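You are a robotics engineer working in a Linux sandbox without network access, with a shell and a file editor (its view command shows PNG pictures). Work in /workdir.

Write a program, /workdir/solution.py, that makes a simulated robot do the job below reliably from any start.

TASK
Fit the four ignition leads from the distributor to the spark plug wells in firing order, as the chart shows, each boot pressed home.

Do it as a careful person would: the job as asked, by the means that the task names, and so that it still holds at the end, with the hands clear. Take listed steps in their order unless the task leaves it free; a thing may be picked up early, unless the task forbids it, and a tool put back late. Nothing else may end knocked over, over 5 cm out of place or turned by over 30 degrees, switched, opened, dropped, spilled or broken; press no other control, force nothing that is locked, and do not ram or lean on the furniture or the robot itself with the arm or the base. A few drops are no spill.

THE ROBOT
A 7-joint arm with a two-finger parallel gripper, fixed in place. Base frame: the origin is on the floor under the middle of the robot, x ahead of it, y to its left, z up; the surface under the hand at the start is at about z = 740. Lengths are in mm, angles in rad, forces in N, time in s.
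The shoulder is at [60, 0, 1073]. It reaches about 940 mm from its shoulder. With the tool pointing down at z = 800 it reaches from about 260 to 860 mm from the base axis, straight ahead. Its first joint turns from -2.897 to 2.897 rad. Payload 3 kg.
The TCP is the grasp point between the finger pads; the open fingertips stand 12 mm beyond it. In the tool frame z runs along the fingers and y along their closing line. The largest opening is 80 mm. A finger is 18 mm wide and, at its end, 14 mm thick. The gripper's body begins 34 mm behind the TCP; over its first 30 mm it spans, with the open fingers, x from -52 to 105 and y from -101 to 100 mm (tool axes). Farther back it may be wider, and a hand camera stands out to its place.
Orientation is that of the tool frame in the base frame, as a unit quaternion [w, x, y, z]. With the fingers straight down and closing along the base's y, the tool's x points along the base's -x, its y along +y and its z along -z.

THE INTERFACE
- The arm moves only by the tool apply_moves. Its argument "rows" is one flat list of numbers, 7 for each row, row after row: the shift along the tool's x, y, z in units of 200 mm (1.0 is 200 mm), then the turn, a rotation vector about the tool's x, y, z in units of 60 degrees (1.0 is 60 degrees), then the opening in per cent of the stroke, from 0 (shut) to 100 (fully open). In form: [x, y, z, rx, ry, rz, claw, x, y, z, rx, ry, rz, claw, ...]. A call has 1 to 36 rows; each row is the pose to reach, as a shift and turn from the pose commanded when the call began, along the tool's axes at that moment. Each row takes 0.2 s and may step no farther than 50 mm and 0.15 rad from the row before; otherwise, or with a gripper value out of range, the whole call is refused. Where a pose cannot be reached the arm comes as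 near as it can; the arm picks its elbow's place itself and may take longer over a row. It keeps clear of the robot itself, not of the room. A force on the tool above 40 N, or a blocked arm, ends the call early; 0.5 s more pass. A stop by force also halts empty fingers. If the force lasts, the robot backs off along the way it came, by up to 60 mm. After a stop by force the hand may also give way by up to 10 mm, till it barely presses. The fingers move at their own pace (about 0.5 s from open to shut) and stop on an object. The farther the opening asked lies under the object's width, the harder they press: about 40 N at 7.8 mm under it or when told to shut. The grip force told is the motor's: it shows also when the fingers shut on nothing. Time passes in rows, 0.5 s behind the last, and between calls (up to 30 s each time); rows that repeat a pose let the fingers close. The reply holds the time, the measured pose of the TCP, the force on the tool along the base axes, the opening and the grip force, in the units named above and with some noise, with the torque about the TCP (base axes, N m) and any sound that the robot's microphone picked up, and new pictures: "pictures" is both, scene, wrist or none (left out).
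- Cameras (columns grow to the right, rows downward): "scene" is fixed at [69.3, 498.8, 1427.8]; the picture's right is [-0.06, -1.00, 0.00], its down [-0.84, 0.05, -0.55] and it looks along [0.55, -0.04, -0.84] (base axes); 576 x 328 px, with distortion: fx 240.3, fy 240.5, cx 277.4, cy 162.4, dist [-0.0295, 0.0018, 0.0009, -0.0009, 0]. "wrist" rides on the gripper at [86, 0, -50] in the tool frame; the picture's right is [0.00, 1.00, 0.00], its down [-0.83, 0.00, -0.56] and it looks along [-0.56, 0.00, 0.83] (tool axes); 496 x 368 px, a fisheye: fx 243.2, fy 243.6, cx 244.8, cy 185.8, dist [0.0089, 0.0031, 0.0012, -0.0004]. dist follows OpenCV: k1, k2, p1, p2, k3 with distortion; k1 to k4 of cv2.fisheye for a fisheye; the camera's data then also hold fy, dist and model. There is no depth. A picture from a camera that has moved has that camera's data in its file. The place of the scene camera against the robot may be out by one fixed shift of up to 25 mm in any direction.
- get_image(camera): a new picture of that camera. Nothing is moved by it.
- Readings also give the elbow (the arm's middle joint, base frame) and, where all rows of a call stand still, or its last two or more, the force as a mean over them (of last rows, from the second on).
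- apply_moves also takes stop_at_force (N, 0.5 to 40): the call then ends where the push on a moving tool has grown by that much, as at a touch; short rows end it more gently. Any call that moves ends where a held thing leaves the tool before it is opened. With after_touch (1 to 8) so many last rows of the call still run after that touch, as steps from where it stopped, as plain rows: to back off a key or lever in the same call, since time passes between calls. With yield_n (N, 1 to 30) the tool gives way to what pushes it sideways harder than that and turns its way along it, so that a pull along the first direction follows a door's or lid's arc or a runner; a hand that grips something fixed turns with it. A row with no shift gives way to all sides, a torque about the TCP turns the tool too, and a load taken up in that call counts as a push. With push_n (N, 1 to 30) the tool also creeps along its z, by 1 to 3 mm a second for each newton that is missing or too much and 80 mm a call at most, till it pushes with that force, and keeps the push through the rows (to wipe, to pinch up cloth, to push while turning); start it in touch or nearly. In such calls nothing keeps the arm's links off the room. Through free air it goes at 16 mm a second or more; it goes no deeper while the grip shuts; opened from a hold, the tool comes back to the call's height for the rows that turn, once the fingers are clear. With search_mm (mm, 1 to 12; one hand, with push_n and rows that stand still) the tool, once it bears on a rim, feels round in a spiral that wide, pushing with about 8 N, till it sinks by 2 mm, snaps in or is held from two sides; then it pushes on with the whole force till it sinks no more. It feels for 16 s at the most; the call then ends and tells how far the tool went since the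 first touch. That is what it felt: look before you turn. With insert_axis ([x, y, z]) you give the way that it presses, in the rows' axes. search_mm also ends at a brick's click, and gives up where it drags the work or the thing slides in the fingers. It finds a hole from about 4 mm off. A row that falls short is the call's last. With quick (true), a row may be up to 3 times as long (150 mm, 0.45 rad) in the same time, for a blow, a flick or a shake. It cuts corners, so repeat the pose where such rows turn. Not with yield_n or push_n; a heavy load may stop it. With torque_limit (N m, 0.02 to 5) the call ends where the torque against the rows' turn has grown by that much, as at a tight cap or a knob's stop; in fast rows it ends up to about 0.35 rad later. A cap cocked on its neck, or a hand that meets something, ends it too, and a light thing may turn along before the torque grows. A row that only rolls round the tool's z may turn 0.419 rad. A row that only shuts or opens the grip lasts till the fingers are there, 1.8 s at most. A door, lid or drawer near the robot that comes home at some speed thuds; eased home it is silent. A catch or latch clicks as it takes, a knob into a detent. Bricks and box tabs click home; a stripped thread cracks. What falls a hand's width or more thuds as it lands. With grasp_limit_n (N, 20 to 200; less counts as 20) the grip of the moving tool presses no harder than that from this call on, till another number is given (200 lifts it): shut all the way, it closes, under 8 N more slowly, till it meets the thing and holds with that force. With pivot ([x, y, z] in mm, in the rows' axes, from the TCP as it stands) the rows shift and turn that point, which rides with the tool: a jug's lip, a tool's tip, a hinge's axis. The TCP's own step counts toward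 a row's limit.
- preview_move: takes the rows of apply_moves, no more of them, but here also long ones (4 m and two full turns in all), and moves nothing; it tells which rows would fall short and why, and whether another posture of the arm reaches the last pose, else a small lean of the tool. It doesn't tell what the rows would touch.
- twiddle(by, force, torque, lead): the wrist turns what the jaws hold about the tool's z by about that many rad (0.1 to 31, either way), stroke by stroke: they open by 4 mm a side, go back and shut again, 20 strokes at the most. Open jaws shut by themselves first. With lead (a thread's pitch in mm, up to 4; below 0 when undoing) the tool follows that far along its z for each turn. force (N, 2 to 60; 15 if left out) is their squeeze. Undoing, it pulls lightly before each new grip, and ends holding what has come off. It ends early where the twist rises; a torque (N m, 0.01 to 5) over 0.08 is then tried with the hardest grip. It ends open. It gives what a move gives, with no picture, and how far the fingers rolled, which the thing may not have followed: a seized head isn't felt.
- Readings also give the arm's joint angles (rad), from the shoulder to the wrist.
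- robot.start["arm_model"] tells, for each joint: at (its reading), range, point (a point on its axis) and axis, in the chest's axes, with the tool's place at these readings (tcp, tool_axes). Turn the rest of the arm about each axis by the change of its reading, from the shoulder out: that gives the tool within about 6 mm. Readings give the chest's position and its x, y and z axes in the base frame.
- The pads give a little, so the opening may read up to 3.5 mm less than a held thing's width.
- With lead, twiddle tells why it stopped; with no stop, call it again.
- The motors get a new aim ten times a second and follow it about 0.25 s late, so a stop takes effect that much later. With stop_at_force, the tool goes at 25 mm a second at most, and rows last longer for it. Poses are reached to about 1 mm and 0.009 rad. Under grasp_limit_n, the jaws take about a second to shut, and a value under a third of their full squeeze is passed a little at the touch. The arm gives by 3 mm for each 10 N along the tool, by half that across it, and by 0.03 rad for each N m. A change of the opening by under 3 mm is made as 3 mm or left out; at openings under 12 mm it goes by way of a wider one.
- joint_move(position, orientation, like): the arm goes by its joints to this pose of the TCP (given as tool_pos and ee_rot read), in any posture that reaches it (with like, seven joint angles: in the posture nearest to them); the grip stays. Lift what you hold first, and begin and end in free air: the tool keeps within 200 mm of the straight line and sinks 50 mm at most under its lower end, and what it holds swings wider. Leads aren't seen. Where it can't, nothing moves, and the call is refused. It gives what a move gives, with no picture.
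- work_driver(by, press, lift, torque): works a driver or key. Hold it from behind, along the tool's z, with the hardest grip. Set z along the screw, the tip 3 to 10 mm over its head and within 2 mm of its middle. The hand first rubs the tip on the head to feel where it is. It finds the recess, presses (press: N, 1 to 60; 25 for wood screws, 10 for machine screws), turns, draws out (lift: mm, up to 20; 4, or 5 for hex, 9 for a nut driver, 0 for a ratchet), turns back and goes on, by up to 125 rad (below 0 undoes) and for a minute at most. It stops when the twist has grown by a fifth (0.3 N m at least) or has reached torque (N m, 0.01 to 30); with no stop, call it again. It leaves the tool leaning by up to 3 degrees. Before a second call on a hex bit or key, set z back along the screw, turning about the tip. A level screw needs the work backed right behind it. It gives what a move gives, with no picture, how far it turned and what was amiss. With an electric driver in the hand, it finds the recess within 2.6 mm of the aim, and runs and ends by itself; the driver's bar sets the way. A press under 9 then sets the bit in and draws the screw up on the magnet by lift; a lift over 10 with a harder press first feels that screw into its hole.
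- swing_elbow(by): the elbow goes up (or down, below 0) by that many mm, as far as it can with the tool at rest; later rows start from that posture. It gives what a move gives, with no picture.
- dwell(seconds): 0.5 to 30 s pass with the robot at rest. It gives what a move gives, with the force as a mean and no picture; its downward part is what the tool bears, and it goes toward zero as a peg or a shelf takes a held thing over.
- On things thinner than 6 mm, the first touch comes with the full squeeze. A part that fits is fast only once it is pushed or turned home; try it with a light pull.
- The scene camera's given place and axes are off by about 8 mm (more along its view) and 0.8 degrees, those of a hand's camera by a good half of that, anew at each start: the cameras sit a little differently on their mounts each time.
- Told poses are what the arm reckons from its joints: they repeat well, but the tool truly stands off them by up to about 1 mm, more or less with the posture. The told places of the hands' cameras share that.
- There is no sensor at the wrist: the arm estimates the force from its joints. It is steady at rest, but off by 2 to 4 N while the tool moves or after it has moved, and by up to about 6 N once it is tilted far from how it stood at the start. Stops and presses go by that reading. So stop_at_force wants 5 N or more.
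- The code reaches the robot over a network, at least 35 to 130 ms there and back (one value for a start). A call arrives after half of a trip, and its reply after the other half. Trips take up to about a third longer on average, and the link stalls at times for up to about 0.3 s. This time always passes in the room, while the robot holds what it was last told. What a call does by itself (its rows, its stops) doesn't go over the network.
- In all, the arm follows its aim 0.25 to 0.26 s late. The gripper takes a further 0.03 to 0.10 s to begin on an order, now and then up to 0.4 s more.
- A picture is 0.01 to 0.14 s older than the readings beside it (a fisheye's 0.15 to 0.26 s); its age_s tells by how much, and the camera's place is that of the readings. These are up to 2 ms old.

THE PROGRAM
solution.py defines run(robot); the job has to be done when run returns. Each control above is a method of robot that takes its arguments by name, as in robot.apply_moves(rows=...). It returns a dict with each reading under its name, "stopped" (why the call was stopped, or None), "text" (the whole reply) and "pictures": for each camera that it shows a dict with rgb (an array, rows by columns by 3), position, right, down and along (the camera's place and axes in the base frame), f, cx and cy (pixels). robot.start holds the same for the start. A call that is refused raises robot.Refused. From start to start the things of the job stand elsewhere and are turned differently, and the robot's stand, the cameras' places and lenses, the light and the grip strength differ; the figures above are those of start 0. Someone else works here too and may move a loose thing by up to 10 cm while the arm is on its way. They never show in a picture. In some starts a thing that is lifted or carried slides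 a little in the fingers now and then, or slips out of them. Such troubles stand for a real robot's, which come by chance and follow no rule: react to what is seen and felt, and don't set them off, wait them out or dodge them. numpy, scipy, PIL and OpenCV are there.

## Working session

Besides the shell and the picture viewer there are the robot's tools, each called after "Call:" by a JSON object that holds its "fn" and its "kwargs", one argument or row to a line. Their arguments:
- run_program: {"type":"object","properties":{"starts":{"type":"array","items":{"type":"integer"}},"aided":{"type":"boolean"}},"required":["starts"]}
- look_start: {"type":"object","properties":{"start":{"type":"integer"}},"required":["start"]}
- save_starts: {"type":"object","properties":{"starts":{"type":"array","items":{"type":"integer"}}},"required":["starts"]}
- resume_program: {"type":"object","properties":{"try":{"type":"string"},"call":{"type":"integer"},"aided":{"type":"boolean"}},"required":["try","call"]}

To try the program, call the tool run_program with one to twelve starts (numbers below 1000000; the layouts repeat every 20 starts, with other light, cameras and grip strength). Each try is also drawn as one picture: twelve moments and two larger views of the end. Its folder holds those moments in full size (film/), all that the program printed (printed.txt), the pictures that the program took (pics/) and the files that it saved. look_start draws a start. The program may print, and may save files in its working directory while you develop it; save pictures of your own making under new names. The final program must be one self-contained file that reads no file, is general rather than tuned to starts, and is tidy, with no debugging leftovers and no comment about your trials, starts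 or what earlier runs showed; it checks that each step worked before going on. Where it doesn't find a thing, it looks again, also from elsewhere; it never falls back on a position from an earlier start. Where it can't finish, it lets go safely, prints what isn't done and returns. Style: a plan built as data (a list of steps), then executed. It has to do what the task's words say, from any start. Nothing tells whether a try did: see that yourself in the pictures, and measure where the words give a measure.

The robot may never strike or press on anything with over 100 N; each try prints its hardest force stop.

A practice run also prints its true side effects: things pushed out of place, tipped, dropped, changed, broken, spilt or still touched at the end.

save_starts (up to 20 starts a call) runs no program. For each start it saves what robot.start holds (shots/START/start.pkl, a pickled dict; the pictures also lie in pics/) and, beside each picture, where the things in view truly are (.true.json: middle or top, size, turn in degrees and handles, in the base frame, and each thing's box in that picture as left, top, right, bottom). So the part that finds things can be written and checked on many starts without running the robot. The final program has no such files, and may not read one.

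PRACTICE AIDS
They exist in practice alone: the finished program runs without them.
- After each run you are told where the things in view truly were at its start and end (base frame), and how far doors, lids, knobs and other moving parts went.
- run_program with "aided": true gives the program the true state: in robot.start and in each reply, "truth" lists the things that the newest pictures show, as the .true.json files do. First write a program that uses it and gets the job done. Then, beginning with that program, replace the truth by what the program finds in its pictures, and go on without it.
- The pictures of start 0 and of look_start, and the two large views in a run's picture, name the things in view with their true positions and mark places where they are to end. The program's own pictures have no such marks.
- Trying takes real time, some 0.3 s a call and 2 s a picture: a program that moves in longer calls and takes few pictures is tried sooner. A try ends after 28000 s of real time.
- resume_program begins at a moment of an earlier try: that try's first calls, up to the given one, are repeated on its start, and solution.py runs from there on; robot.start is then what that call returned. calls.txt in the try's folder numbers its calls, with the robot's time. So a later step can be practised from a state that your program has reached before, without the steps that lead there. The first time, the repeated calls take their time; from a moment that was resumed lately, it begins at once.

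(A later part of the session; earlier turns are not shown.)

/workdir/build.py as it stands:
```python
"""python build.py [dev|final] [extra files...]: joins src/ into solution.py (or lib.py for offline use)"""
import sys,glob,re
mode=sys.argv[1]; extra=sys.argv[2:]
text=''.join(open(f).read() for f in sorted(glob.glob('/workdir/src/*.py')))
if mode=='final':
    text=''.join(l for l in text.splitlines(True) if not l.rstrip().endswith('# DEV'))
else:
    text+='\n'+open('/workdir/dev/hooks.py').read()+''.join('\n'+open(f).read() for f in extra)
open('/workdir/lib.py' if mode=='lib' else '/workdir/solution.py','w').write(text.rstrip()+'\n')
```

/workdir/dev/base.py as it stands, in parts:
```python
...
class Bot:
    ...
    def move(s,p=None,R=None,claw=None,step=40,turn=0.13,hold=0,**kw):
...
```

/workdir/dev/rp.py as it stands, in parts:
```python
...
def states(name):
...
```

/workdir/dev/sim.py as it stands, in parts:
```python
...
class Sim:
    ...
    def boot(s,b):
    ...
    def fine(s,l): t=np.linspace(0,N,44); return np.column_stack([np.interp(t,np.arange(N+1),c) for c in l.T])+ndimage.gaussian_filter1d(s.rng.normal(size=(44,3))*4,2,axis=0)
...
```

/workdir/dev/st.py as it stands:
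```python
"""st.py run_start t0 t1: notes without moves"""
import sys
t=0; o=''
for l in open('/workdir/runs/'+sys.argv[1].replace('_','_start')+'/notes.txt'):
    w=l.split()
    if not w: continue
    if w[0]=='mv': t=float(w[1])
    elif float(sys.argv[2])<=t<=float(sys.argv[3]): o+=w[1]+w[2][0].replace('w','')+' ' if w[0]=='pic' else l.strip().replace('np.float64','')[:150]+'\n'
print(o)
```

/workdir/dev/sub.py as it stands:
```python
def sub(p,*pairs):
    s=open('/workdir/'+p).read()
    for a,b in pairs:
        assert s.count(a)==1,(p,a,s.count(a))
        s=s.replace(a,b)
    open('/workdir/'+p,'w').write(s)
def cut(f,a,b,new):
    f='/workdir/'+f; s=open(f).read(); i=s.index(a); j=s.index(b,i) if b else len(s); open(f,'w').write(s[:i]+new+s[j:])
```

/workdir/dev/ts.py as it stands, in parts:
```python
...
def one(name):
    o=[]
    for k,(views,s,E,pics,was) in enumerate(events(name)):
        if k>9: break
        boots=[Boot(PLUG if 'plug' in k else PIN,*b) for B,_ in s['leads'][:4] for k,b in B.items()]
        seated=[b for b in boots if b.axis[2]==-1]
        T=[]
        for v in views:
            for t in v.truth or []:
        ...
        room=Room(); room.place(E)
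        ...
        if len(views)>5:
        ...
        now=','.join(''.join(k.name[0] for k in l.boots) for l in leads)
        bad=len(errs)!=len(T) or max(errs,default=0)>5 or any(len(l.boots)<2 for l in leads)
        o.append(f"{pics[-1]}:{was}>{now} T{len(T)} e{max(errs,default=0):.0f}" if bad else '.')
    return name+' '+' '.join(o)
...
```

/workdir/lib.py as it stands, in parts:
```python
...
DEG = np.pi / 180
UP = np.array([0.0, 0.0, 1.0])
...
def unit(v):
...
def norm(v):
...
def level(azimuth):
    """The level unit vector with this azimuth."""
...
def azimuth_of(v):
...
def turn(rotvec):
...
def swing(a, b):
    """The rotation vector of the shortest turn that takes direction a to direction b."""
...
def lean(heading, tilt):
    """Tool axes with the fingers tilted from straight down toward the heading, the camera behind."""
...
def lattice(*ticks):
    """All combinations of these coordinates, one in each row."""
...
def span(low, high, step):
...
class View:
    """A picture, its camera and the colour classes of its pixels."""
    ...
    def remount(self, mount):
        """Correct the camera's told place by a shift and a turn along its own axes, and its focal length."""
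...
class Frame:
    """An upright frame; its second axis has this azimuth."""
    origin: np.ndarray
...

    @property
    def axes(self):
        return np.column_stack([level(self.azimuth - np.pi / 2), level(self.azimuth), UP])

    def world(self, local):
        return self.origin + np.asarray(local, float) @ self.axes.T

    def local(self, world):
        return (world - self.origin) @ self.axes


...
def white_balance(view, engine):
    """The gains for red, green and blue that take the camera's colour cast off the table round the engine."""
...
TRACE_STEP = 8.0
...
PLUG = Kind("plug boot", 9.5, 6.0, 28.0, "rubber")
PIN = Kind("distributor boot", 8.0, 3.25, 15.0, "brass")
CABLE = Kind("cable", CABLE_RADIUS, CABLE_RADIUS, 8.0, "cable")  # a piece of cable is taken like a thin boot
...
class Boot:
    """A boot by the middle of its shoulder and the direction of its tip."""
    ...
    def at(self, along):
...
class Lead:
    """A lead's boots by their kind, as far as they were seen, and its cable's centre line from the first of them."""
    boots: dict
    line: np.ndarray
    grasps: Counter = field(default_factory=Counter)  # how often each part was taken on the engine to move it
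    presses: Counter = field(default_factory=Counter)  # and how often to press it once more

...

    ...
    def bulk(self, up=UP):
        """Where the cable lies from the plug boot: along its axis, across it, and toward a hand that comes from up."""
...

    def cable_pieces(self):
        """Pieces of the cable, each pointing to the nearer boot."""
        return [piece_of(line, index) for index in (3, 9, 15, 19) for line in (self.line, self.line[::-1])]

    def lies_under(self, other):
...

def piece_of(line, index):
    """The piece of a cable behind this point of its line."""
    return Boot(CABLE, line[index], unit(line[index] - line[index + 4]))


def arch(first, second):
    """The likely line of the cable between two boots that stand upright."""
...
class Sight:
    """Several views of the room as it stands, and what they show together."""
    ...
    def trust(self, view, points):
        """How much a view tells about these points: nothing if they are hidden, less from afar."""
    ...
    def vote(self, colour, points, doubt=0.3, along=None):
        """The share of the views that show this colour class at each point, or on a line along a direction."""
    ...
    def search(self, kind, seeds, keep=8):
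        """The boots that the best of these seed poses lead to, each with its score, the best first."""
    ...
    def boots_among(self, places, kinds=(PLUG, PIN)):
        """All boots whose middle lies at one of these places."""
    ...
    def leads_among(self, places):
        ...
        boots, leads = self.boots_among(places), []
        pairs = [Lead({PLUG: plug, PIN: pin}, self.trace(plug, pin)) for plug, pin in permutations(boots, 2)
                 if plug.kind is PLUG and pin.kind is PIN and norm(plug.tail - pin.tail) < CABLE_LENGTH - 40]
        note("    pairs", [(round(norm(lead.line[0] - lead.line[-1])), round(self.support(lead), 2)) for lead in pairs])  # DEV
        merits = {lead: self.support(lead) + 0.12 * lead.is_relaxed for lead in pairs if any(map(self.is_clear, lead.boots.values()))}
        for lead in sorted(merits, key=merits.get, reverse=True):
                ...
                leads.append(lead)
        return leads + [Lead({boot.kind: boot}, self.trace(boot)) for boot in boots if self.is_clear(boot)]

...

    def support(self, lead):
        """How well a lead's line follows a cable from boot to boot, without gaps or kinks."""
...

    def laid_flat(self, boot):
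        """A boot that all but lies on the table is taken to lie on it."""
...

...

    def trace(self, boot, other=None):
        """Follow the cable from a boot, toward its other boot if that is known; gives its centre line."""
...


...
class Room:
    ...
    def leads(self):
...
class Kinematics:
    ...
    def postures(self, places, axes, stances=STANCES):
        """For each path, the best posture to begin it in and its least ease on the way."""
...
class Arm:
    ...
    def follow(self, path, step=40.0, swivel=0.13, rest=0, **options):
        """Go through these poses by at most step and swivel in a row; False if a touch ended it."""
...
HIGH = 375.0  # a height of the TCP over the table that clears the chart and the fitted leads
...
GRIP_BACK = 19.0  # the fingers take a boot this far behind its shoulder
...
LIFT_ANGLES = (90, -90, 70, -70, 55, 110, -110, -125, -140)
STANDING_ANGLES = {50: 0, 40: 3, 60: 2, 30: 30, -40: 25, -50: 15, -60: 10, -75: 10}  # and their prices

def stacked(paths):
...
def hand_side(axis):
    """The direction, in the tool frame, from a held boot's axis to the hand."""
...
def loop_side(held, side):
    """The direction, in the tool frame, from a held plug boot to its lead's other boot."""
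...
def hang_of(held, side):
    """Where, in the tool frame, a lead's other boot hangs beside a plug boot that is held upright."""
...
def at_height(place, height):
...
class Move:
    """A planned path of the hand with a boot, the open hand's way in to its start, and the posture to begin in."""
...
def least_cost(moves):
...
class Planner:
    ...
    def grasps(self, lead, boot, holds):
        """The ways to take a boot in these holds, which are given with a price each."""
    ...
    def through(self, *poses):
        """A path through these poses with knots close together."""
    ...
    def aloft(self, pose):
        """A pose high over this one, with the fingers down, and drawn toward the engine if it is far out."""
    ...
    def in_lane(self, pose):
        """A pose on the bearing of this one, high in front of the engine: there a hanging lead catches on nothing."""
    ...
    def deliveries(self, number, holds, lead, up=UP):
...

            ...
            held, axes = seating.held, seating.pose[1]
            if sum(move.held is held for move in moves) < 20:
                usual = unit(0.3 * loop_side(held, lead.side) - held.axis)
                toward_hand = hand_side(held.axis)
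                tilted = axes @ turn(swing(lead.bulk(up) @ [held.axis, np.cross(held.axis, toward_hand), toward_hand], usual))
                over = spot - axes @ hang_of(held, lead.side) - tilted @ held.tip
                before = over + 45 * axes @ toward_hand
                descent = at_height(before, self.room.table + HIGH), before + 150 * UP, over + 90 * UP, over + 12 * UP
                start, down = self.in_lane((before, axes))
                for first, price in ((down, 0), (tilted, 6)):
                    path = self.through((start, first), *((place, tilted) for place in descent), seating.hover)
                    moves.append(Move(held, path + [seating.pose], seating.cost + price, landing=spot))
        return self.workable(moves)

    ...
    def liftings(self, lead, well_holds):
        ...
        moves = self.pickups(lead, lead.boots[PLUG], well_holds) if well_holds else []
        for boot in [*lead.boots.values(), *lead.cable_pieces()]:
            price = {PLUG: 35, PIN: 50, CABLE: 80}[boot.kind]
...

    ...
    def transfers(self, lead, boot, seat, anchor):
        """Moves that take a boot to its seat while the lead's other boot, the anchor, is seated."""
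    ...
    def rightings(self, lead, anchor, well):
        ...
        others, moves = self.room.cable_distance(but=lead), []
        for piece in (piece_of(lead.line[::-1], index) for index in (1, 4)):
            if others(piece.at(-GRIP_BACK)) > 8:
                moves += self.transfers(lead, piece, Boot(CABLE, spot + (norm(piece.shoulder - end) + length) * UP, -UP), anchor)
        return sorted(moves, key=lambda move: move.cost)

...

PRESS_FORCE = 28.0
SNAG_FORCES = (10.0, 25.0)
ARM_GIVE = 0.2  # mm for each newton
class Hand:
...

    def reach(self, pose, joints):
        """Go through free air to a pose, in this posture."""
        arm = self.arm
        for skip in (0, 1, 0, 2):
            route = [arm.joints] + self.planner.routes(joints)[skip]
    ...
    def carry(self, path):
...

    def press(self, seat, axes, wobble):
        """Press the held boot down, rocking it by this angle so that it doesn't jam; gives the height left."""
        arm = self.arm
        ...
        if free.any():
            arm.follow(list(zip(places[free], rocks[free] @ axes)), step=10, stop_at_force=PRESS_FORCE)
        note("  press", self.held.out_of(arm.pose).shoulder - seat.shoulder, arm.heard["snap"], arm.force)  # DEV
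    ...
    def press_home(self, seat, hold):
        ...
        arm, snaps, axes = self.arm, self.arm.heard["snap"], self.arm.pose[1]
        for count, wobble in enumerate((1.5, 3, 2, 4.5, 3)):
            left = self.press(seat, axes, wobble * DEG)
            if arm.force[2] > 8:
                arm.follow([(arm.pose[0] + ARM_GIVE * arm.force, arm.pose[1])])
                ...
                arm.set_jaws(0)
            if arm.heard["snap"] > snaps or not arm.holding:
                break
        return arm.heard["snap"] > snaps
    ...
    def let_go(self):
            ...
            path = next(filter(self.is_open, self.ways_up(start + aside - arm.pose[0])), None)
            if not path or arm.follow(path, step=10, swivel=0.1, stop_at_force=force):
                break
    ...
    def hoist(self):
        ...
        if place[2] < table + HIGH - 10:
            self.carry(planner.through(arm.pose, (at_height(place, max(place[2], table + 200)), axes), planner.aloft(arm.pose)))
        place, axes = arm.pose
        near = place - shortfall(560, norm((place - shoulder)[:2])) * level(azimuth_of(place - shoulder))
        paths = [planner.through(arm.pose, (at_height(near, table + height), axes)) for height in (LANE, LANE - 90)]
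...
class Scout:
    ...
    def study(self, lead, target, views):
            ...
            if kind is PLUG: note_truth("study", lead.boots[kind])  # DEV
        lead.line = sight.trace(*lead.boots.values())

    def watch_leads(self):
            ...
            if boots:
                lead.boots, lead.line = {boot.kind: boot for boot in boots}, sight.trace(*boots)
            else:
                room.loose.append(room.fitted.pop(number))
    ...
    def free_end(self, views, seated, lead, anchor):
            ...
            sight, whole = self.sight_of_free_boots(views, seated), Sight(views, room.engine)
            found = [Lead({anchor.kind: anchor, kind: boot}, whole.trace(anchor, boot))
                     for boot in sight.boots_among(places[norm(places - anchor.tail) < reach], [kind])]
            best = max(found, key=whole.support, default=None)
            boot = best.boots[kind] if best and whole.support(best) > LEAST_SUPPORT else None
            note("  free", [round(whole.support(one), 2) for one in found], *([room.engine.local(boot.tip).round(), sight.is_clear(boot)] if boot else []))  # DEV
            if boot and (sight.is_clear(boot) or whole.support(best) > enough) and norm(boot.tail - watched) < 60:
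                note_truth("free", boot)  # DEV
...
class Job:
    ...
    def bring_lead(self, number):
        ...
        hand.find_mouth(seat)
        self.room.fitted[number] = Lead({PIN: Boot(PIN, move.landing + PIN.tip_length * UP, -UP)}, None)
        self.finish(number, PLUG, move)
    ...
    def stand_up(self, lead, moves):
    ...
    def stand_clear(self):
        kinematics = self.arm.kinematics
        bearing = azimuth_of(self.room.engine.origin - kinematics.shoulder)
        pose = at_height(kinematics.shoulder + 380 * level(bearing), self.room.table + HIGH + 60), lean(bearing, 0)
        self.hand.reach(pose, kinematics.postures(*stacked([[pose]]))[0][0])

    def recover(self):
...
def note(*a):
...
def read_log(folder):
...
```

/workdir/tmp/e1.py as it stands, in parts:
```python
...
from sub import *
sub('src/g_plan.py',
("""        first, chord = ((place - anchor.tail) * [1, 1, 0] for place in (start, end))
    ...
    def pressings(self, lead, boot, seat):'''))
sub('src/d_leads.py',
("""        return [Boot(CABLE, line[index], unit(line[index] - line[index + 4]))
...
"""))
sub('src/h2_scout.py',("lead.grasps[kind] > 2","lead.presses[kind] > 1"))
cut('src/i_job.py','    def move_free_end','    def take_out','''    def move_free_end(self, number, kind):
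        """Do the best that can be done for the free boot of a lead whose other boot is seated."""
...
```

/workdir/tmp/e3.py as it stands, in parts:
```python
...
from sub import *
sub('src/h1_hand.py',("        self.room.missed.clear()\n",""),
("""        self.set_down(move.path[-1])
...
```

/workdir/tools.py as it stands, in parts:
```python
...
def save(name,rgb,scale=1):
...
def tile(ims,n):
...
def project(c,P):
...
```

View /workdir/tmp/v.png

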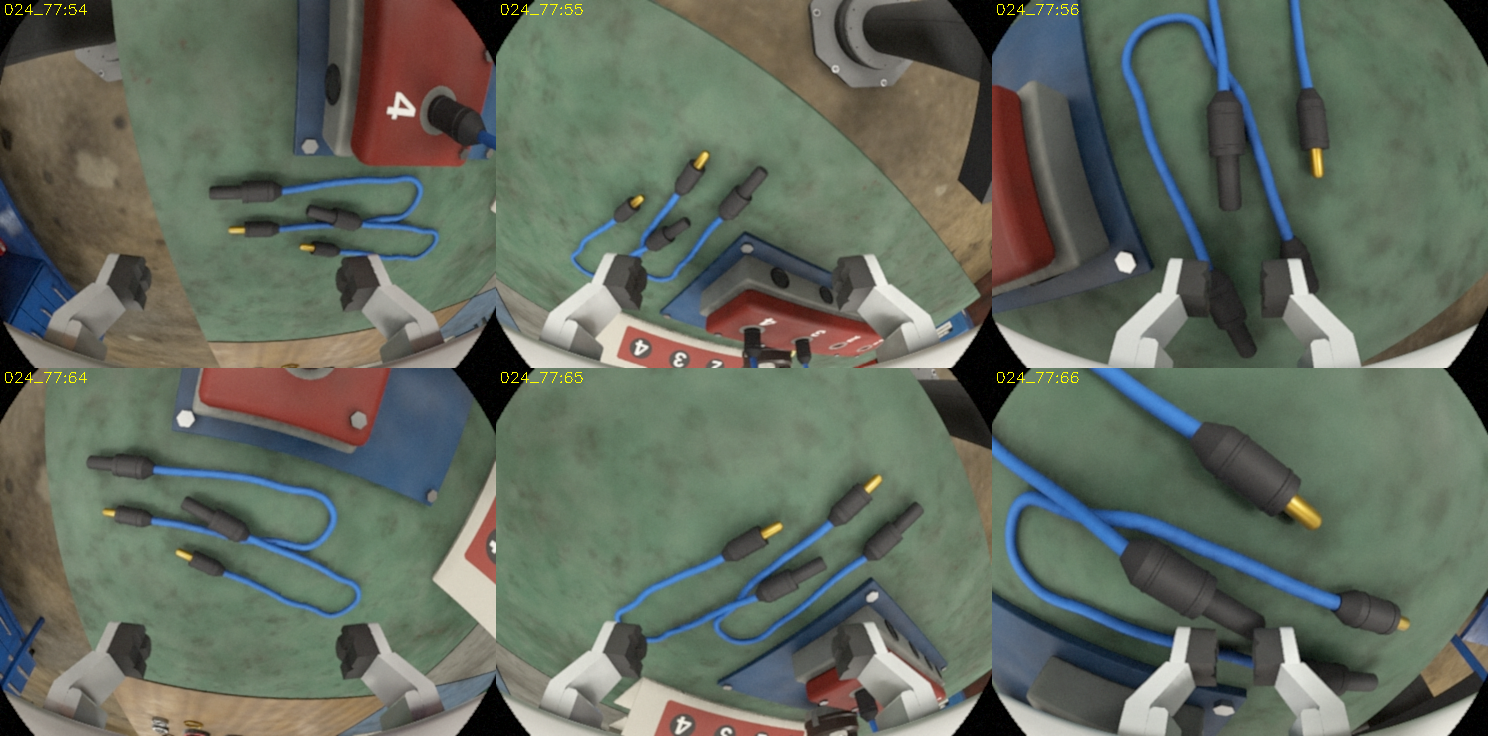

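```bash
cd /workdir && python dev/st.py 024_77 430 720 | cut -c1-200 | head -70
```

```text
STEP seat the third lead's plug boot 0 433.20
49 50 51 52 53 found plug boot [249.4 -26.4 -64.7] [-0.31 -0.94 -0.13] 0.90
found distributor boot [ 263.5 -113.4  -61.4] [ 0.02 -1.    0.06] 0.86
found plug boot [ 216.8 -113.2  -61. ] [-0.   -1.    0.02] 0.86
found distributor boot [294.7 -39.3 -60.5] [-0.29 -0.95  0.09] 0.86
pairs [(76, (0.01)), (50, (-0.05)), (46, (0.53)), (125, (0.0))]
loose ['pd-1', 'p-1', 'd1']
choices [(56, 120), (87, -24), (54, 60)]
54 55 truth study est-true [ 0.03  0.13 -0.43] tilt 90.00 87 yaw -63.00
move cost 83.71 alpha 110 [19.2  0.  -2.7] [233, -81, -19] h158 t[0, 33] -> [233, -81, 305] h158 t[0, 0] q [-1.47  0.78  2.03  2.2  -0.69  1.41 -2.7 ]
56 TROUBLE the fingers did not close on the cable alone
57 58s STEP seat the third lead's plug boot 1 504.40
59 60 61 62 63 found plug boot [249.8 -28.  -60.1] [-0.3  -0.95 -0.04] 0.87
found plug boot [ 217.5 -115.4  -60.1] [ 0.04 -1.    0.04] 0.87
found distributor boot [295.1 -40.7 -60.4] [-0.28 -0.96  0.06] 0.86
found distributor boot [ 262.7 -114.6  -60.8] [-0.01 -1.    0.08] 0.83
pairs [(49, (0.02)), (61, (-0.07)), (122, (0.07)), (46, (0.48))]
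loose ['pd-1', 'pd-1']
choices [(22, 60), (110, 0)]
64 65 truth study est-true [ 0.1  -0.   -0.43] tilt 90.00 87 yaw -63.00
move cost 103.67 alpha 90 [19.  0. 10.] [238, -46, -42] h110 t[0, 9] -> [238, -46, 305] h110 t[0, 0] q [-0.23  0.39  0.51  2.36 -0.75  0.42 -1.78]
66 TROUBLE the fingers did not close on the cable alone
67 68s STEP seat the third lead's plug boot 2 574.20
69 70 71 72 73 found plug boot [248.5 -27.7 -64.5] [-0.31 -0.94 -0.16] 0.92
found distributor boot [294.7 -40.1 -62.3] [-0.29 -0.96  0.03] 0.88
found plug boot [ 217.  -114.   -59.8] [ 0.04 -1.    0.04] 0.88
found distributor boot [ 263.5 -113.4  -61.4] [ 0.02 -1.    0.06] 0.86
pairs [(50, (-0.03)), (76, (0.06)), (121, (0.07)), (47, (0.53))]
loose ['pd-1', 'p-1', 'd1']
choices [(54, 60), (85, -32), (54, 120)]
74 75 truth study est-true [ 0.21  0.34 -0.43] tilt 90.00 87 yaw -63.00
move cost 99.33 alpha -90 [-19.   0.   4.] [232, -80, -28] h5 t[-26, -38] -> [232, -80, 305] h5 t[0, 0] q [ 0.25 -0.23  0.    2.21  0.    1.16 -0.61]
76 TROUBLE the fingers did not close on the cable alone
77 78s STEP seat the third lead's plug boot 3 643.20
79 80 81 82 83 found plug boot [ 216.5 -115.   -59.9] [ 0.01 -1.    0.06] 0.88
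found plug boot [249.7 -27.8 -58.7] [-0.3  -0.95  0.01] 0.87
found distributor boot [295.7 -40.9 -60. ] [-0.26 -0.97  0.05] 0.83
found distributor boot [ 263.6 -113.4  -59.6] [ 0.02 -1.    0.08] 0.81
pairs [(125, (0.01)), (46, (0.55)), (47, (0.44)), (63, (-0.09))]
loose ['pd-1', 'pd-1']
choices [(22, 60), (54, 0)]
84 85 truth study est-true [ 0.38  0.06 -0.43] tilt 90.00 87 yaw -63.00
move cost 101.80 alpha -70 [-15.4   0.   13.4] [301, -23, -55] h163 t[0, -20] -> [301, -23, 305] h163 t[0, 0] q [-0.51  0.94  0.92  1.73 -0.8   1.29 -
86 ready 0.71
87 88s hang ahead/left/up [ 7.28 -0.75 -9.4 ] tilt 73
move cost 11.51 alpha -70 [-15.3   0.   13.3] [236, -170, 490] h146 t[0, 0] -> [311, -59, -54] h146 t[0, -20] q [ 0.19 -0.41  0.    1.9   0.    1.65 -
```

```bash
cd /workdir && python build.py lib && cat > dev/t42.py <<'EOF'
import sys; sys.path.insert(0,'/workdir/dev')
from rp import *
import tools
V=read_log('/workdir/runs/024_start77'); S=states('024_77'); E=Frame(*S[0]['engine'])
g=white_balance(V[2],E); print(g)
def bal(v): return View(dict(v.picture,rgb=(v.picture['rgb']*g).astype(np.float32)),v.tool,v.masks).remount(v.mount)
ims=[]
for a in (49,):
    views=[bal(v) for v in V[a:a+5]]; sight=Sight(views,E)
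    B=sight.boots_among(E.world(lattice(span(190,330,5),span(-140,20,5),[-60])))
    plug=min((b for b in B if b.kind is PLUG),key=lambda b:E.local(b.shoulder)[1]); pin=min((b for b in B if b.kind is PIN),key=lambda b:E.local(b.shoulder)[1])
    L=sight.trace(plug,pin); L2=sight.trace(pin,plug)
    print(E.local(L)[::3].round().astype(int).tolist()); print(sight.vote('ridge',L).round(1)); print(sight.support(Lead({PLUG:plug,PIN:pin},L)),sight.support(Lead({PIN:pin,PLUG:plug},L2)))
    for v in views:
        print(sight.trust(v,L).round(1)[::4])
        im=np.clip(np.asarray(v.picture['rgb']),0,255).astype(np.uint8).copy(); c=v.project(L.mean(0)); s=3
        im=cv2.warpAffine(im,np.array([[s,0,248-s*c[0]],[0,s,184-s*c[1]]]),(496,368),flags=cv2.INTER_CUBIC)
        for l,col in ((L,(255,0,255)),(L2,(255,255,0))):
            for p in v.project(l): cv2.circle(im,tuple(np.round((p-c)*s+[248,184]).astype(int).tolist()),2,col,-1)
        ims.append(im)
tools.save('v.png',tools.tile(ims,3))
EOF
python dev/t42.py
```

```text
[1.05016873 0.98254693 0.96728434]
    found plug boot [249.4 -26.4 -64.7] [-0.31 -0.94 -0.13] 0.91
    found distributor boot [ 262.5 -114.1  -61.5] [-0.01 -1.    0.08] 0.88
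    found plug boot [ 216.8 -113.2  -61. ] [-0.   -1.    0.02] 0.87
    found distributor boot [295.1 -39.5 -62.2] [-0.29 -0.96  0.03] 0.87
[[217, -80, -60], [216, -57, -64], [214, -33, -66], [212, -9, -67], [212, 15, -67], [212, 39, -66], [215, 62, -66], [234, 75, -65], [256, 67, -65], [266, 47, -65], [265, 23, -64], [267, -1, -65], [266, -24, -67], [265, -48, -66], [264, -72, -65]]
[0.6 0.9 0.9 0.8 0.9 0.8 0.8 0.8 0.8 0.8 0.8 0.8 0.8 0.8 0.8 0.8 0.7 0.7
 0.7 0.7 0.7 0.8 0.7 0.7 0.7 0.7 0.9 0.9 0.9 0.9 0.9 0.9 0.8 0.6 0.6 0.7
 0.8 0.8 0.9 0.8 0.9 0.9 0.9 0.5]
0.529693947233448 0.4697362064337078
[1.  1.  0.9 0.9 0.8 0.8 0.9 1.  1.  1.  1. ]
[1. 1. 1. 1. 1. 1. 1. 1. 1. 1. 1.]
[0.4 0.4 0.4 0.3 0.3 0.2 0.2 0.2 0.2 0.3 0.3]
[0. 0. 0. 0. 0. 0. 0. 0. 0. 0. 0.]
[0. 0. 0. 0. 0. 0. 0. 0. 0. 0. 0.]
```

View /workdir/tmp/v.png

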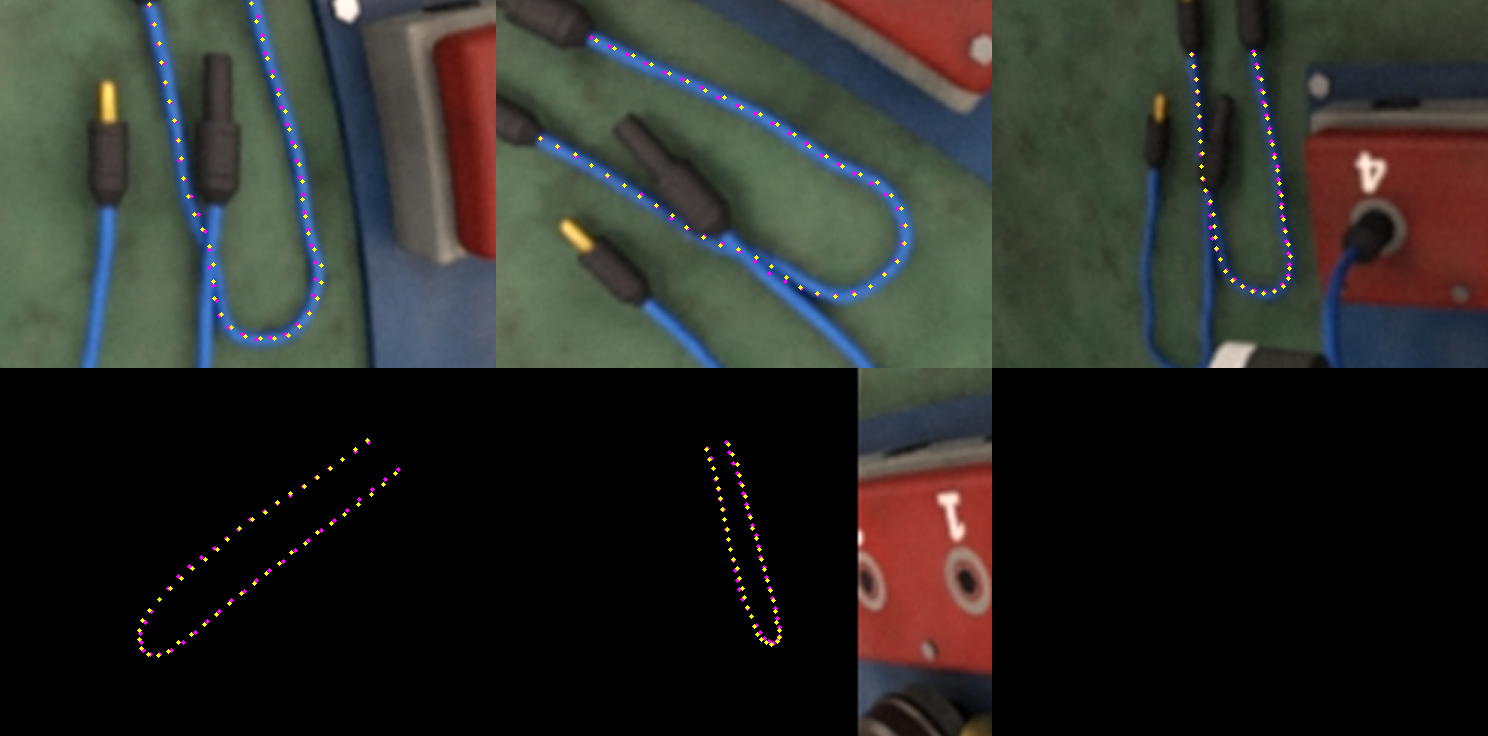

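```bash
cd /workdir && cat > tmp/e2.py <<'EOF'
import sys; sys.path.insert(0,'/workdir/dev')
from sub import *
sub('src/d_leads.py',
("""    line: np.ndarray
    grasps:""","""    line: np.ndarray = None
    votes: np.ndarray = None  # how clearly the cable shows on each step of that line
    grasps:"""),
("""    @property
    def side(self):""",'''    @property
    def support(self):
        """How well the line follows a cable from boot to boot, without gaps or kinks."""
        kinks = np.sum(np.diff(self.line, 2, axis=0) ** 2) / TRACE_STEP ** 2
        gap = sum(norm(end - boot.tail) for end, boot in zip(self.line[[0, -1]], self.boots.values()))
        return (self.votes.mean() + self.votes.min()) / 2 - kinks / 15 - gap / 100

    @property
    def side(self):'''),
('''    def cable_pieces(self):
        """Pieces of the cable, each pointing to the nearer boot."""
        return [piece_of(line, index) for index in (3, 9, 15, 19) for line in (self.line, self.line[::-1])]
''','''    def cable_pieces(self, steps, way):
        """The pieces of cable that show clearly so many steps from the line's start (way 1) or end (-1); they point there."""
        line, votes = self.line[::way], self.votes[::way]
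        return [Boot(CABLE, line[step], unit(line[step] - line[step + 4])) for step in steps if votes[step:step + 4].mean() > 0.55]
'''),
('''def piece_of(line, index):
    """The piece of a cable behind this point of its line."""
    return Boot(CABLE, line[index], unit(line[index] - line[index + 4]))


''',''),
("""[Lead({PLUG: plug, PIN: pin}, self.trace(plug, pin)) for""","""[self.traced(Lead({PLUG: plug, PIN: pin})) for"""),
("round(self.support(lead), 2)","round(lead.support, 2)"),
("{lead: self.support(lead) + 0.12","{lead: lead.support + 0.12"),
("[Lead({boot.kind: boot}, self.trace(boot)) for","[self.traced(Lead({boot.kind: boot})) for"),
("""    def trace(self, boot, other=None):""",'''    def traced(self, lead):
        """Give a lead its line: the cable is followed from each known boot, and the better line is kept."""
        first, *others = lead.boots.values()
        lines = [self.trace(first, *others)] + [self.trace(other, first)[::-1] for other in others]
        best = max((Lead(lead.boots, line, self.vote("ridge", np.linspace(line[:-1], line[1:], 3, endpoint=False, axis=1)))
                    for line in lines), key=lambda found: found.support)
        lead.line, lead.votes = best.line, best.votes
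        return lead

    def trace(self, boot, other=None):'''))
cut('src/d_leads.py','    def support(self, lead):','    def laid_flat','')
sub('src/h2_scout.py',
("        lead.line = sight.trace(*lead.boots.values())\n","        sight.traced(lead)\n"),
("""                lead.boots, lead.line = {boot.kind: boot for boot in boots}, sight.trace(*boots)
""","""                lead.boots = {boot.kind: boot for boot in boots}
                Sight(views, room.engine).traced(lead)
"""),
("[Lead({anchor.kind: anchor, kind: boot}, whole.trace(anchor, boot))","[whole.traced(Lead({anchor.kind: anchor, kind: boot}))"),
("key=whole.support, default=None","key=lambda one: one.support, default=None"),
("if best and whole.support(best) > LEAST","if best and best.support > LEAST"),
("round(whole.support(one), 2)","round(one.support, 2)"),
("or whole.support(best) > enough","or best.support > enough"))
sub('src/g_plan.py',
("*lead.cable_pieces()]","*lead.cable_pieces(LIFT_STEPS, 1), *lead.cable_pieces(LIFT_STEPS, -1)]"),
("STANDING_ANGLES = {","LIFT_STEPS = (3, 9, 15, 19)  # from either end of a cable's line: where a lead may be lifted by its cable\nSTANDING_ANGLES = {"),
("""        for piece in (piece_of(lead.line[::-1], index) for index in (1, 4)):
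            if others(piece.at(-GRIP_BACK)) > 8:
""","""        for piece in lead.cable_pieces((1, 4, 7), -1):
            if others(piece.at(-GRIP_BACK)) > 8 and least_cost(moves) > 30:
"""),
("""            if sum(move.held is held for move in moves) < 20:
                usual = unit(0.3 * loop_side(held, lead.side) - held.axis)
                toward_hand = hand_side(held.axis)
                tilted = axes @ turn(swing(lead.bulk(up) @ [held.axis, np.cross(held.axis, toward_hand), toward_hand], usual))
                over = spot - axes @ hang_of(held, lead.side) - tilted @ held.tip
                before = over + 45 * axes @ toward_hand
                descent = at_height(before, self.room.table + HIGH), before + 150 * UP, over + 90 * UP, over + 12 * UP
                start, down = self.in_lane((before, axes))
                for first, price in ((down, 0), (tilted, 6)):
                    path = self.through((start, first), *((place, tilted) for place in descent), seating.hover)
                    moves.append(Move(held, path + [seating.pose], seating.cost + price, landing=spot))
""","""            if sum(move.held is held for move in moves) >= 30:
                continue
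            usual, toward_hand = unit(0.3 * loop_side(held, lead.side) - held.axis), hand_side(held.axis)
            tilt = swing(lead.bulk(up) @ [held.axis, np.cross(held.axis, toward_hand), toward_hand], usual)
            for share, tilted_early, price in ((1, False, 0), (1, True, 6), (0.5, False, 15)):
                tilted = axes @ turn(share * tilt)
                over = spot - axes @ hang_of(held, lead.side) - tilted @ held.tip
                before = over + 45 * axes @ toward_hand
                descent = at_height(before, self.room.table + HIGH), before + 150 * UP, over + 90 * UP, over + 12 * UP
                start, down = self.in_lane((before, axes))
                path = self.through((start, tilted if tilted_early else down), *((place, tilted) for place in descent), seating.hover)
                moves.append(Move(held, path + [seating.pose], seating.cost + price, landing=spot))
"""))
sub('src/i_job.py',("-UP)}, None)","-UP)})"),
("""        kinematics = self.arm.kinematics
        bearing = azimuth_of(self.room.engine.origin - kinematics.shoulder)
        pose = at_height(kinematics.shoulder + 380 * level(bearing), self.room.table + HIGH + 60), lean(bearing, 0)
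        self.hand.reach(pose, kinematics.postures(*stacked([[pose]]))[0][0])
""","""        shoulder = self.arm.kinematics.shoulder
        bearing = azimuth_of(self.room.engine.origin - shoulder)
        self.hand.reach((at_height(shoulder + 380 * level(bearing), self.room.table + HIGH + 60), lean(bearing, 0)))
"""))
sub('src/h1_hand.py',
('''    def reach(self, pose, joints):
        """Go through free air to a pose, in this posture."""
        arm = self.arm
''','''    def reach(self, pose, joints=None):
        """Go through free air to a pose, in this posture or else in the easiest one."""
        arm = self.arm
        if joints is None:
            joints = arm.kinematics.postures(*stacked([[pose]]))[0][0]
'''),
("""            self.carry(planner.through(arm.pose, (at_height(place, max(place[2], table + 200)), axes), planner.aloft(arm.pose)))
        place, axes = arm.pose
""","""            path = planner.through(arm.pose, (at_height(place, max(place[2], table + 200)), axes), planner.aloft(arm.pose))
            arm.follow(path, step=20, swivel=0.1)
        if arm.pose[0][2] < table + HIGH - 30:
            self.reach(planner.aloft(arm.pose))
        place, axes = arm.pose
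"""),
('''    def press(self, seat, axes, wobble):
        """Press the held boot down, rocking''','''    def press(self, seat, axes, force, wobble):
        """Press the held boot down, rocking'''),
("stop_at_force=PRESS_FORCE)","stop_at_force=force)"),
("PRESS_FORCE = 28.0\n","PRESSES = ((28, 1.5 * DEG), (30, 3 * DEG), (32, 2 * DEG), (32, 4.5 * DEG), (34, 3 * DEG))  # force and rocking, try by try\n"),
("""        for count, wobble in enumerate((1.5, 3, 2, 4.5, 3)):
            left = self.press(seat, axes, wobble * DEG)
""","""        for count, (force, wobble) in enumerate(PRESSES):
            had_snapped = arm.heard["snap"] > snaps
            left = self.press(seat, axes, force, wobble)
"""),
("""            if arm.heard["snap"] > snaps or not arm.holding:
""","""            if had_snapped or (arm.heard["snap"] > snaps and left < 1.2) or not arm.holding:
"""))
EOF
python tmp/e2.py && cp lib.py tmp/lib_old.py && python build.py lib && cat dev/common.py && cd dev && time timeout 570 python ts.py 024_start7
```

```text
import sys; sys.path.insert(0,'/workdir')
from lib import *
import lib,tools,pickle,glob,time
from functools import cache
def states(folder):
    f=open(folder+'/state.pkl','rb'); out=[]
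    while True:
        try: out.append(pickle.load(f))
        except EOFError: return out
def get(name):
    folder='/workdir/runs/'+name.replace('_','_start'); V=read_log(folder); S=states(folder)
    g=white_balance([v for v in V if v.tag=='find the engine'][-1].without([]),Frame(*S[0]['engine']))
    for v in V:
        if v.tool is not None: v.remount(np.append(S[0]['mount'],0)[:7]); v.picture['rgb']=np.clip(v.picture['rgb']*g+.5,0,255).astype(np.uint8)
    return V,S,Frame(*S[0]['engine'])
def quiet(): lib.note=lambda *a:None
def truth_of(views,boot):
    T=[t for v in views if v.truth for t in v.truth if ('spark' if boot.kind is PLUG else 'distributor') in t['name']]
    c=boot.at(-3 if boot.kind is PLUG else -9.5); t=min(T,key=lambda t:norm(c-t['centre']))
    return c-t['centre'],t
def draw(view,boots,scale=4,size=60,gamma=0.6,lines=()):
    c=view.project(boots[0].at(-5)); im=np.asarray(view.picture['rgb'])
    M=np.array([[scale,0,scale*(size-c[0])],[0,scale,scale*(size-c[1])]]); o=cv2.warpAffine(im,M,(2*size*scale,)*2,flags=cv2.INTER_CUBIC)
    o=(255*(o/255.)**gamma).astype(np.uint8)
    for b,col in zip(boots,((255,255,0),(0,255,255),(255,0,255),(0,255,0))*4):
        P,_,u=outline(b,view)
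        for p in view.project(P[u>0])@M[:,:2].T+M[:,2]: cv2.circle(o,tuple(np.round(p).astype(int)),1,col,-1)
    for l in lines:
        for p in view.project(l)@M[:,:2].T+M[:,2]: cv2.circle(o,tuple(np.round(p).astype(int)),1,(255,255,255),-1)
    return o
024_70 . . . .
024_73 . . . .
024_76 . 34:[pd-1,pd-1,pd-1]>pd,pd,pd T6 e6 . . . 92:[pd-1]>pd T2 e5
024_77 . . . . . . . .
024_78 . 34:[pd-1,pd-1,pd-1]>pd,pd,pd T6 e8 . . .
real	1m13.368s
user	2m16.555s
sys	0m2.107s
```

```bash
cd /workdir && python - <<'EOF'
import sys; sys.path.insert(0,'/workdir/dev')
from sub import *
sub('src/h2_scout.py',("Sight(views, room.engine).traced(lead)","sight.traced(lead)"))
sub('dev/ts.py',("        bad=len(errs)","        odd=[(round(norm(l.line[0]-l.line[-1])),round(l.support,2),round(E.local(l.line)[:,2].max())) for l in leads if l.support<0.25 or not l.is_relaxed]\n        bad=odd or len(errs)"),("e{max(errs,default=0):.0f}\"","e{max(errs,default=0):.0f} {odd}\""))
EOF
python build.py lib && cd dev && time timeout 578 python ts.py 024 020_start4 | sed 's/np.float64//g'
```

```text
024_60 . . 36:[pd-1,pd-1,pd-1,pd-1]>pd,pd,pd,pd T8 e4 [(56, (0.59), -51)] 55:[pd-1,pd-1,pd-1]>pd,pd,pd T6 e4 [(58, (0.43), -54)] 74:[pd-1,pd-1]>pd,pd T4 e4 [(55, (0.52), -49)] 93:[pd-1]>pd T2 e4 [(57, (0.51), -50)] 103:[pd-1]>pd T2 e3 [(94, (0.47), -55)] 113:[pd-1]>pd T2 e3 [(87, (0.47), -52)]
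024_62 . . . . .
024_64 . . . . .
024_66 . . . . . .
024_67 . 25:[pd-1,pd-1,pd-1,pd-1]>pd,pd,pd,pd T8 e2 [(67, (0.56), 25), (45, (0.22), -55)] 35:[pd-1,pd-1,pd-1,pd-1]>pd,pd,pd,pd T8 e2 [(147, (0.56), -6)] 58:[pd-1,pd-1,pd-1,pd1]>pd,pd,pd,pd T8 e5 [(28, (0.25), -7)] 69:[pd-1,pd-1,pd-1,pd1]>pd,pd,pd,pd T8 e3 [(29, (0.19), -16)] 90:[pd-1,pd1,pd-1]>pd,pd,pd T6 e7 [(36, (0.17), -12)] 109:[pd-1,pd1]>pd,pd T4 e2 [(27, (0.23), -13)] 119:[pd-1,pd1]>pd,pd T4 e4 [(29, (0.23), -5)] 138:[pd1]>pd T2 e2 [(28, (0.21), -14)] .
024_68 . . . .
024_69 . 25:[pd-1,pd-1,pd-1,pd-1]>pd,pd,pd,pd T8 e6 [(104, (0.25), -62)] . . . .
024_70 . 34:[pd-1,pd-1,pd-1]>pd,pd,pd T6 e2 [(46, (0.23), -56)] 53:[pd-1,pd-1]>pd,pd T4 e1 [(45, (0.16), -57)] 72:[pd-1]>pd T2 e1 [(45, (0.21), -55)]
024_73 . . . .
024_76 . 34:[pd-1,pd-1,pd-1]>pd,pd,pd T6 e6 [] . . 82:[pd-1]>pd T2 e2 [(111, (0.45), -47)] 92:[pd-1]>pd T2 e5 [(108, (0.38), -60)]
024_77 . . . . . . . .
024_78 . 34:[pd-1,pd-1,pd-1]>pd,pd,pd T6 e8 [] . . .
020_41 . . . . .
020_43 15:[pd-1,pd-1,pd-1,pd-1]>pd,pd,pd,pd T8 e5 [] . . . . .
020_44 . . . . .
020_45 . 34:[pd-1,pd-1,pd-1]>pd,pd,pd T6 e3 [(46, (0.19), -55)] . . .
020_48 . . . 98:[pd-1]>pd T2 e5 []
020_49 . . 35:[pd-1,pd-1,pd-1,p1]>pd,pd,pd,p T8 e3 [(119, (0.5), -46), (90, (0.23), -56)] . 86:[pd-1,pd-1,pd-1]>pd,pd,pd T6 e1 [(116, (0.38), -57)] 107:[pd-1,pd-1]>pd,pd T4 e2 [(115, (0.53), -58)] 117:[pd-1,pd-1]>pd,pd T4 e1 [(114, (0.56), -58)] 136:[pd-1]>pd T2 e2 [(118, (0.5), -60)] .
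real	5m42.961s
user	10m12.511s
sys	0m4.081s
```

```bash
cd /workdir && cat > dev/x_sab.py <<'EOF'
_mfe=Job.move_free_end; DONE=set()
def move_free_end(self,number,kind):
    lead=self.room.fitted[number]; E=self.room.engine
    if number not in DONE and kind is PIN and PIN in lead.boots:
        DONE.add(number); anchor=lead.boots[PLUG]; u=E.local(lead.boots[PIN].tip)[0]; ua=E.local(anchor.shoulder)[0]
        side=1 if (number+int(E.origin[0]))%2 else -1
        spot=E.world([(u+ua)/2,side*72,-12]); moves=[]
        for piece in lead.cable_pieces((1,4),-1):
            if least_cost(moves)>30: moves+=self.planner.transfers(lead,piece,Boot(CABLE,spot+(norm(piece.shoulder-lead.line[-1])+49)*UP,-UP),anchor)
        note("  NB SABOTAGE",side,least_cost(moves))
        if least_cost(moves)<120:
            try: return self.stand_up(lead,sorted(moves,key=lambda m:m.cost))
            finally: lead.grasps.clear(); self.room.missed.clear()
    return _mfe(self,number,kind)
Job.move_free_end=move_free_end
EOF
python build.py dev dev/x_sab.py && python -c "import solution" && cd dev && timeout 500 python sim.py chk 3 17 | tail -5 | cut -c1-400
```

```text
17 FAIL |1PPRINT oose for move in planner.liftings(lead, holds[lead])[:1]]|                                                               ~~~~~~~~~~~~~~~~^^^^^^^^^^^^^^^^^^^|  File "/workdir/lib.py", line 1446, in liftings|    for boot in [*lead.boots.values(), *lead.cable_pieces(LIFT_STEPS, 1), *lead.cable_pieces(LIFT_STEPS, -1)]:|                                        ~~~~~~~~~~~~~~~~~^^^^^^^^^
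3 FAIL |1PPRINT oose for move in planner.liftings(lead, holds[lead])[:1]]|                                                               ~~~~~~~~~~~~~~~~^^^^^^^^^^^^^^^^^^^|  File "/workdir/lib.py", line 1446, in liftings|    for boot in [*lead.boots.values(), *lead.cable_pieces(LIFT_STEPS, 1), *lead.cable_pieces(LIFT_STEPS, -1)]:|                                        ~~~~~~~~~~~~~~~~~^^^^^^^^^^
```

```bash
cd /workdir && grep -n "Lead(\|\.line\|ordinal\|first" dev/sim.py | cut -c1-220; cat dev/s.py
```

```text
191:        self.room.loose=[Lead(dict(s.leads[i][0]),fine(s,s.leads[i][1])) for i in range(4) if i not in on]; return []
197:            i=I[0]; lead.boots={k:room.seats[n,k] if s.is_seated(i,k) else noisy(s,s.leads[i][0][k]) for k in(PLUG,PIN)}; lead.line=fine(s,s.leads[i][1])
230:        if w[0]=='STEP' and w[1]=='seat': o.append('|'+str(['first','second','third','fourth'].index(w[3])+1)+w[5][0].upper())
"""s.py RUN starts: one line per step attempt"""
import sys,re
for s in sys.argv[2:]:
    d=f'/workdir/runs/{sys.argv[1]}_start{s}/'; out=[]; tries=0
    for l in open(d+'notes.txt'):
        w=l.replace('[',' ').replace(']',' ').split()
        if not w: continue
        if w[0]=='try': tries+=1; continue
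        if tries and w[0] not in('mv','pic'): out.append(f'd{tries}'); tries=0
        if w[0]=='STEP':
            name={'first':'1','second':'2','third':'3','fourth':'4'}.get(w[3],w[1]+' ')+(w[5][0].upper() if w[1]=='seat' else '')
            if w[1] in('find','measure','read') and w[-2]=='0': continue
            out.append(('\n' if w[-2]=='0' and name[1]=='P' else '| ')+name+('' if w[-2]=='0' else '.'+w[-2])+'@'+w[-1].split('.')[0])
        elif w[0]=='move': out.append(f'c{float(w[2]):.0f}a{w[4]}')
        elif w[0]=='press': out.append(f'p{float(w[3]):.0f}')
        elif w[0]=='ready' and float(w[1])<0.6: out.append('ready'+w[1])
        elif w[0]=='TROUBLE': out.append('!'+' '.join(w[1:])[:60].replace('the ',''))
        elif w[0]=='refused' or w[0]=='preview': out.append(w[0][:4])
        elif w[0]=='free' : out.append('f')
        elif w[0]=='NB': out.append(w[1].upper())
        elif w[0]=='truth' and sum(float(x)**2 for x in w[3:6])>9: out.append(f'{w[1]}err{sum(float(x)**2 for x in w[3:6])**.5:.0f}')
        elif w[0]=='mv':
            m=re.search(r'limit at (\d+)',l)
            if m: out.append('F'+m.group(1))
            if 'HEARD' in l and w[-1]!='snap': out.append(w[-1].upper())
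    print('==',s,open(d+'printed.txt').read().strip().split('\n')[-1][:80],' '.join(out))
```

```bash
cd /workdir && python - <<'EOF'
import sys; sys.path.insert(0,'/workdir/dev')
from sub import *
sub('dev/sim.py',("fine(s,s.leads[i][1])) for","fine(s,s.leads[i][1]),np.ones((43,3))) for"),("; lead.line=fine(s,s.leads[i][1])","; lead.line=fine(s,s.leads[i][1]); lead.votes=np.ones((43,3))"))
sub('dev/s.py',("        elif w[0]=='NB': out.append(w[1].upper())","        elif w[:2]==['NB','costs']: out+=[f'T{float(w[2]):.0f}/R{float(w[3]):.0f}']*(float(w[2])>90)\n        elif w[0]=='NB': out.append(w[1].upper())"),("out.append('f')","out.append('f'+(lambda m:'('+','.join(x.rstrip('.') for x in m.group(1).split())+')' if m and (abs(float(m.group(1).split()[1]))>36 or abs(float(m.group(1).split()[2]))>8) else '')(re.search(r'\\[([-\\d. ]+)\\] (True|False)',l)))"))
EOF
cd dev && timeout 570 python sim.py chk 3 17 | tail -5 | cut -c1-500
```

```text
17 OK |1P c8a45 c24a45 |1D costs4.11inf c4a50 |2P c4a40 c5a40 |2D costs9.16inf c9a50 |3P c12a-70 c6a-70 |3D costs32.81inf c33a50 |4P c17a-70 c26a-70 |4D costs12.67inf c13a50 (140s)
3 OK |1P c39a90 c13a90 c4a45 c12a45 |1D costs7.56inf c8a50 |2P c28a-70 c23a-70 |2D costs14.50inf c14a40 |3P c39a90 c11a90 c39a90 c9a90 c6a45 c8a45 |3D costs48.17inf c48a50 F9@450 |4P c39a90 c5a90 c7a45 c15a45 |4D costs62.98inf c63a-60 (208s)
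```

```bash
cd /workdir && python build.py dev dev/x_sab.py
```

```text
(no output)
```

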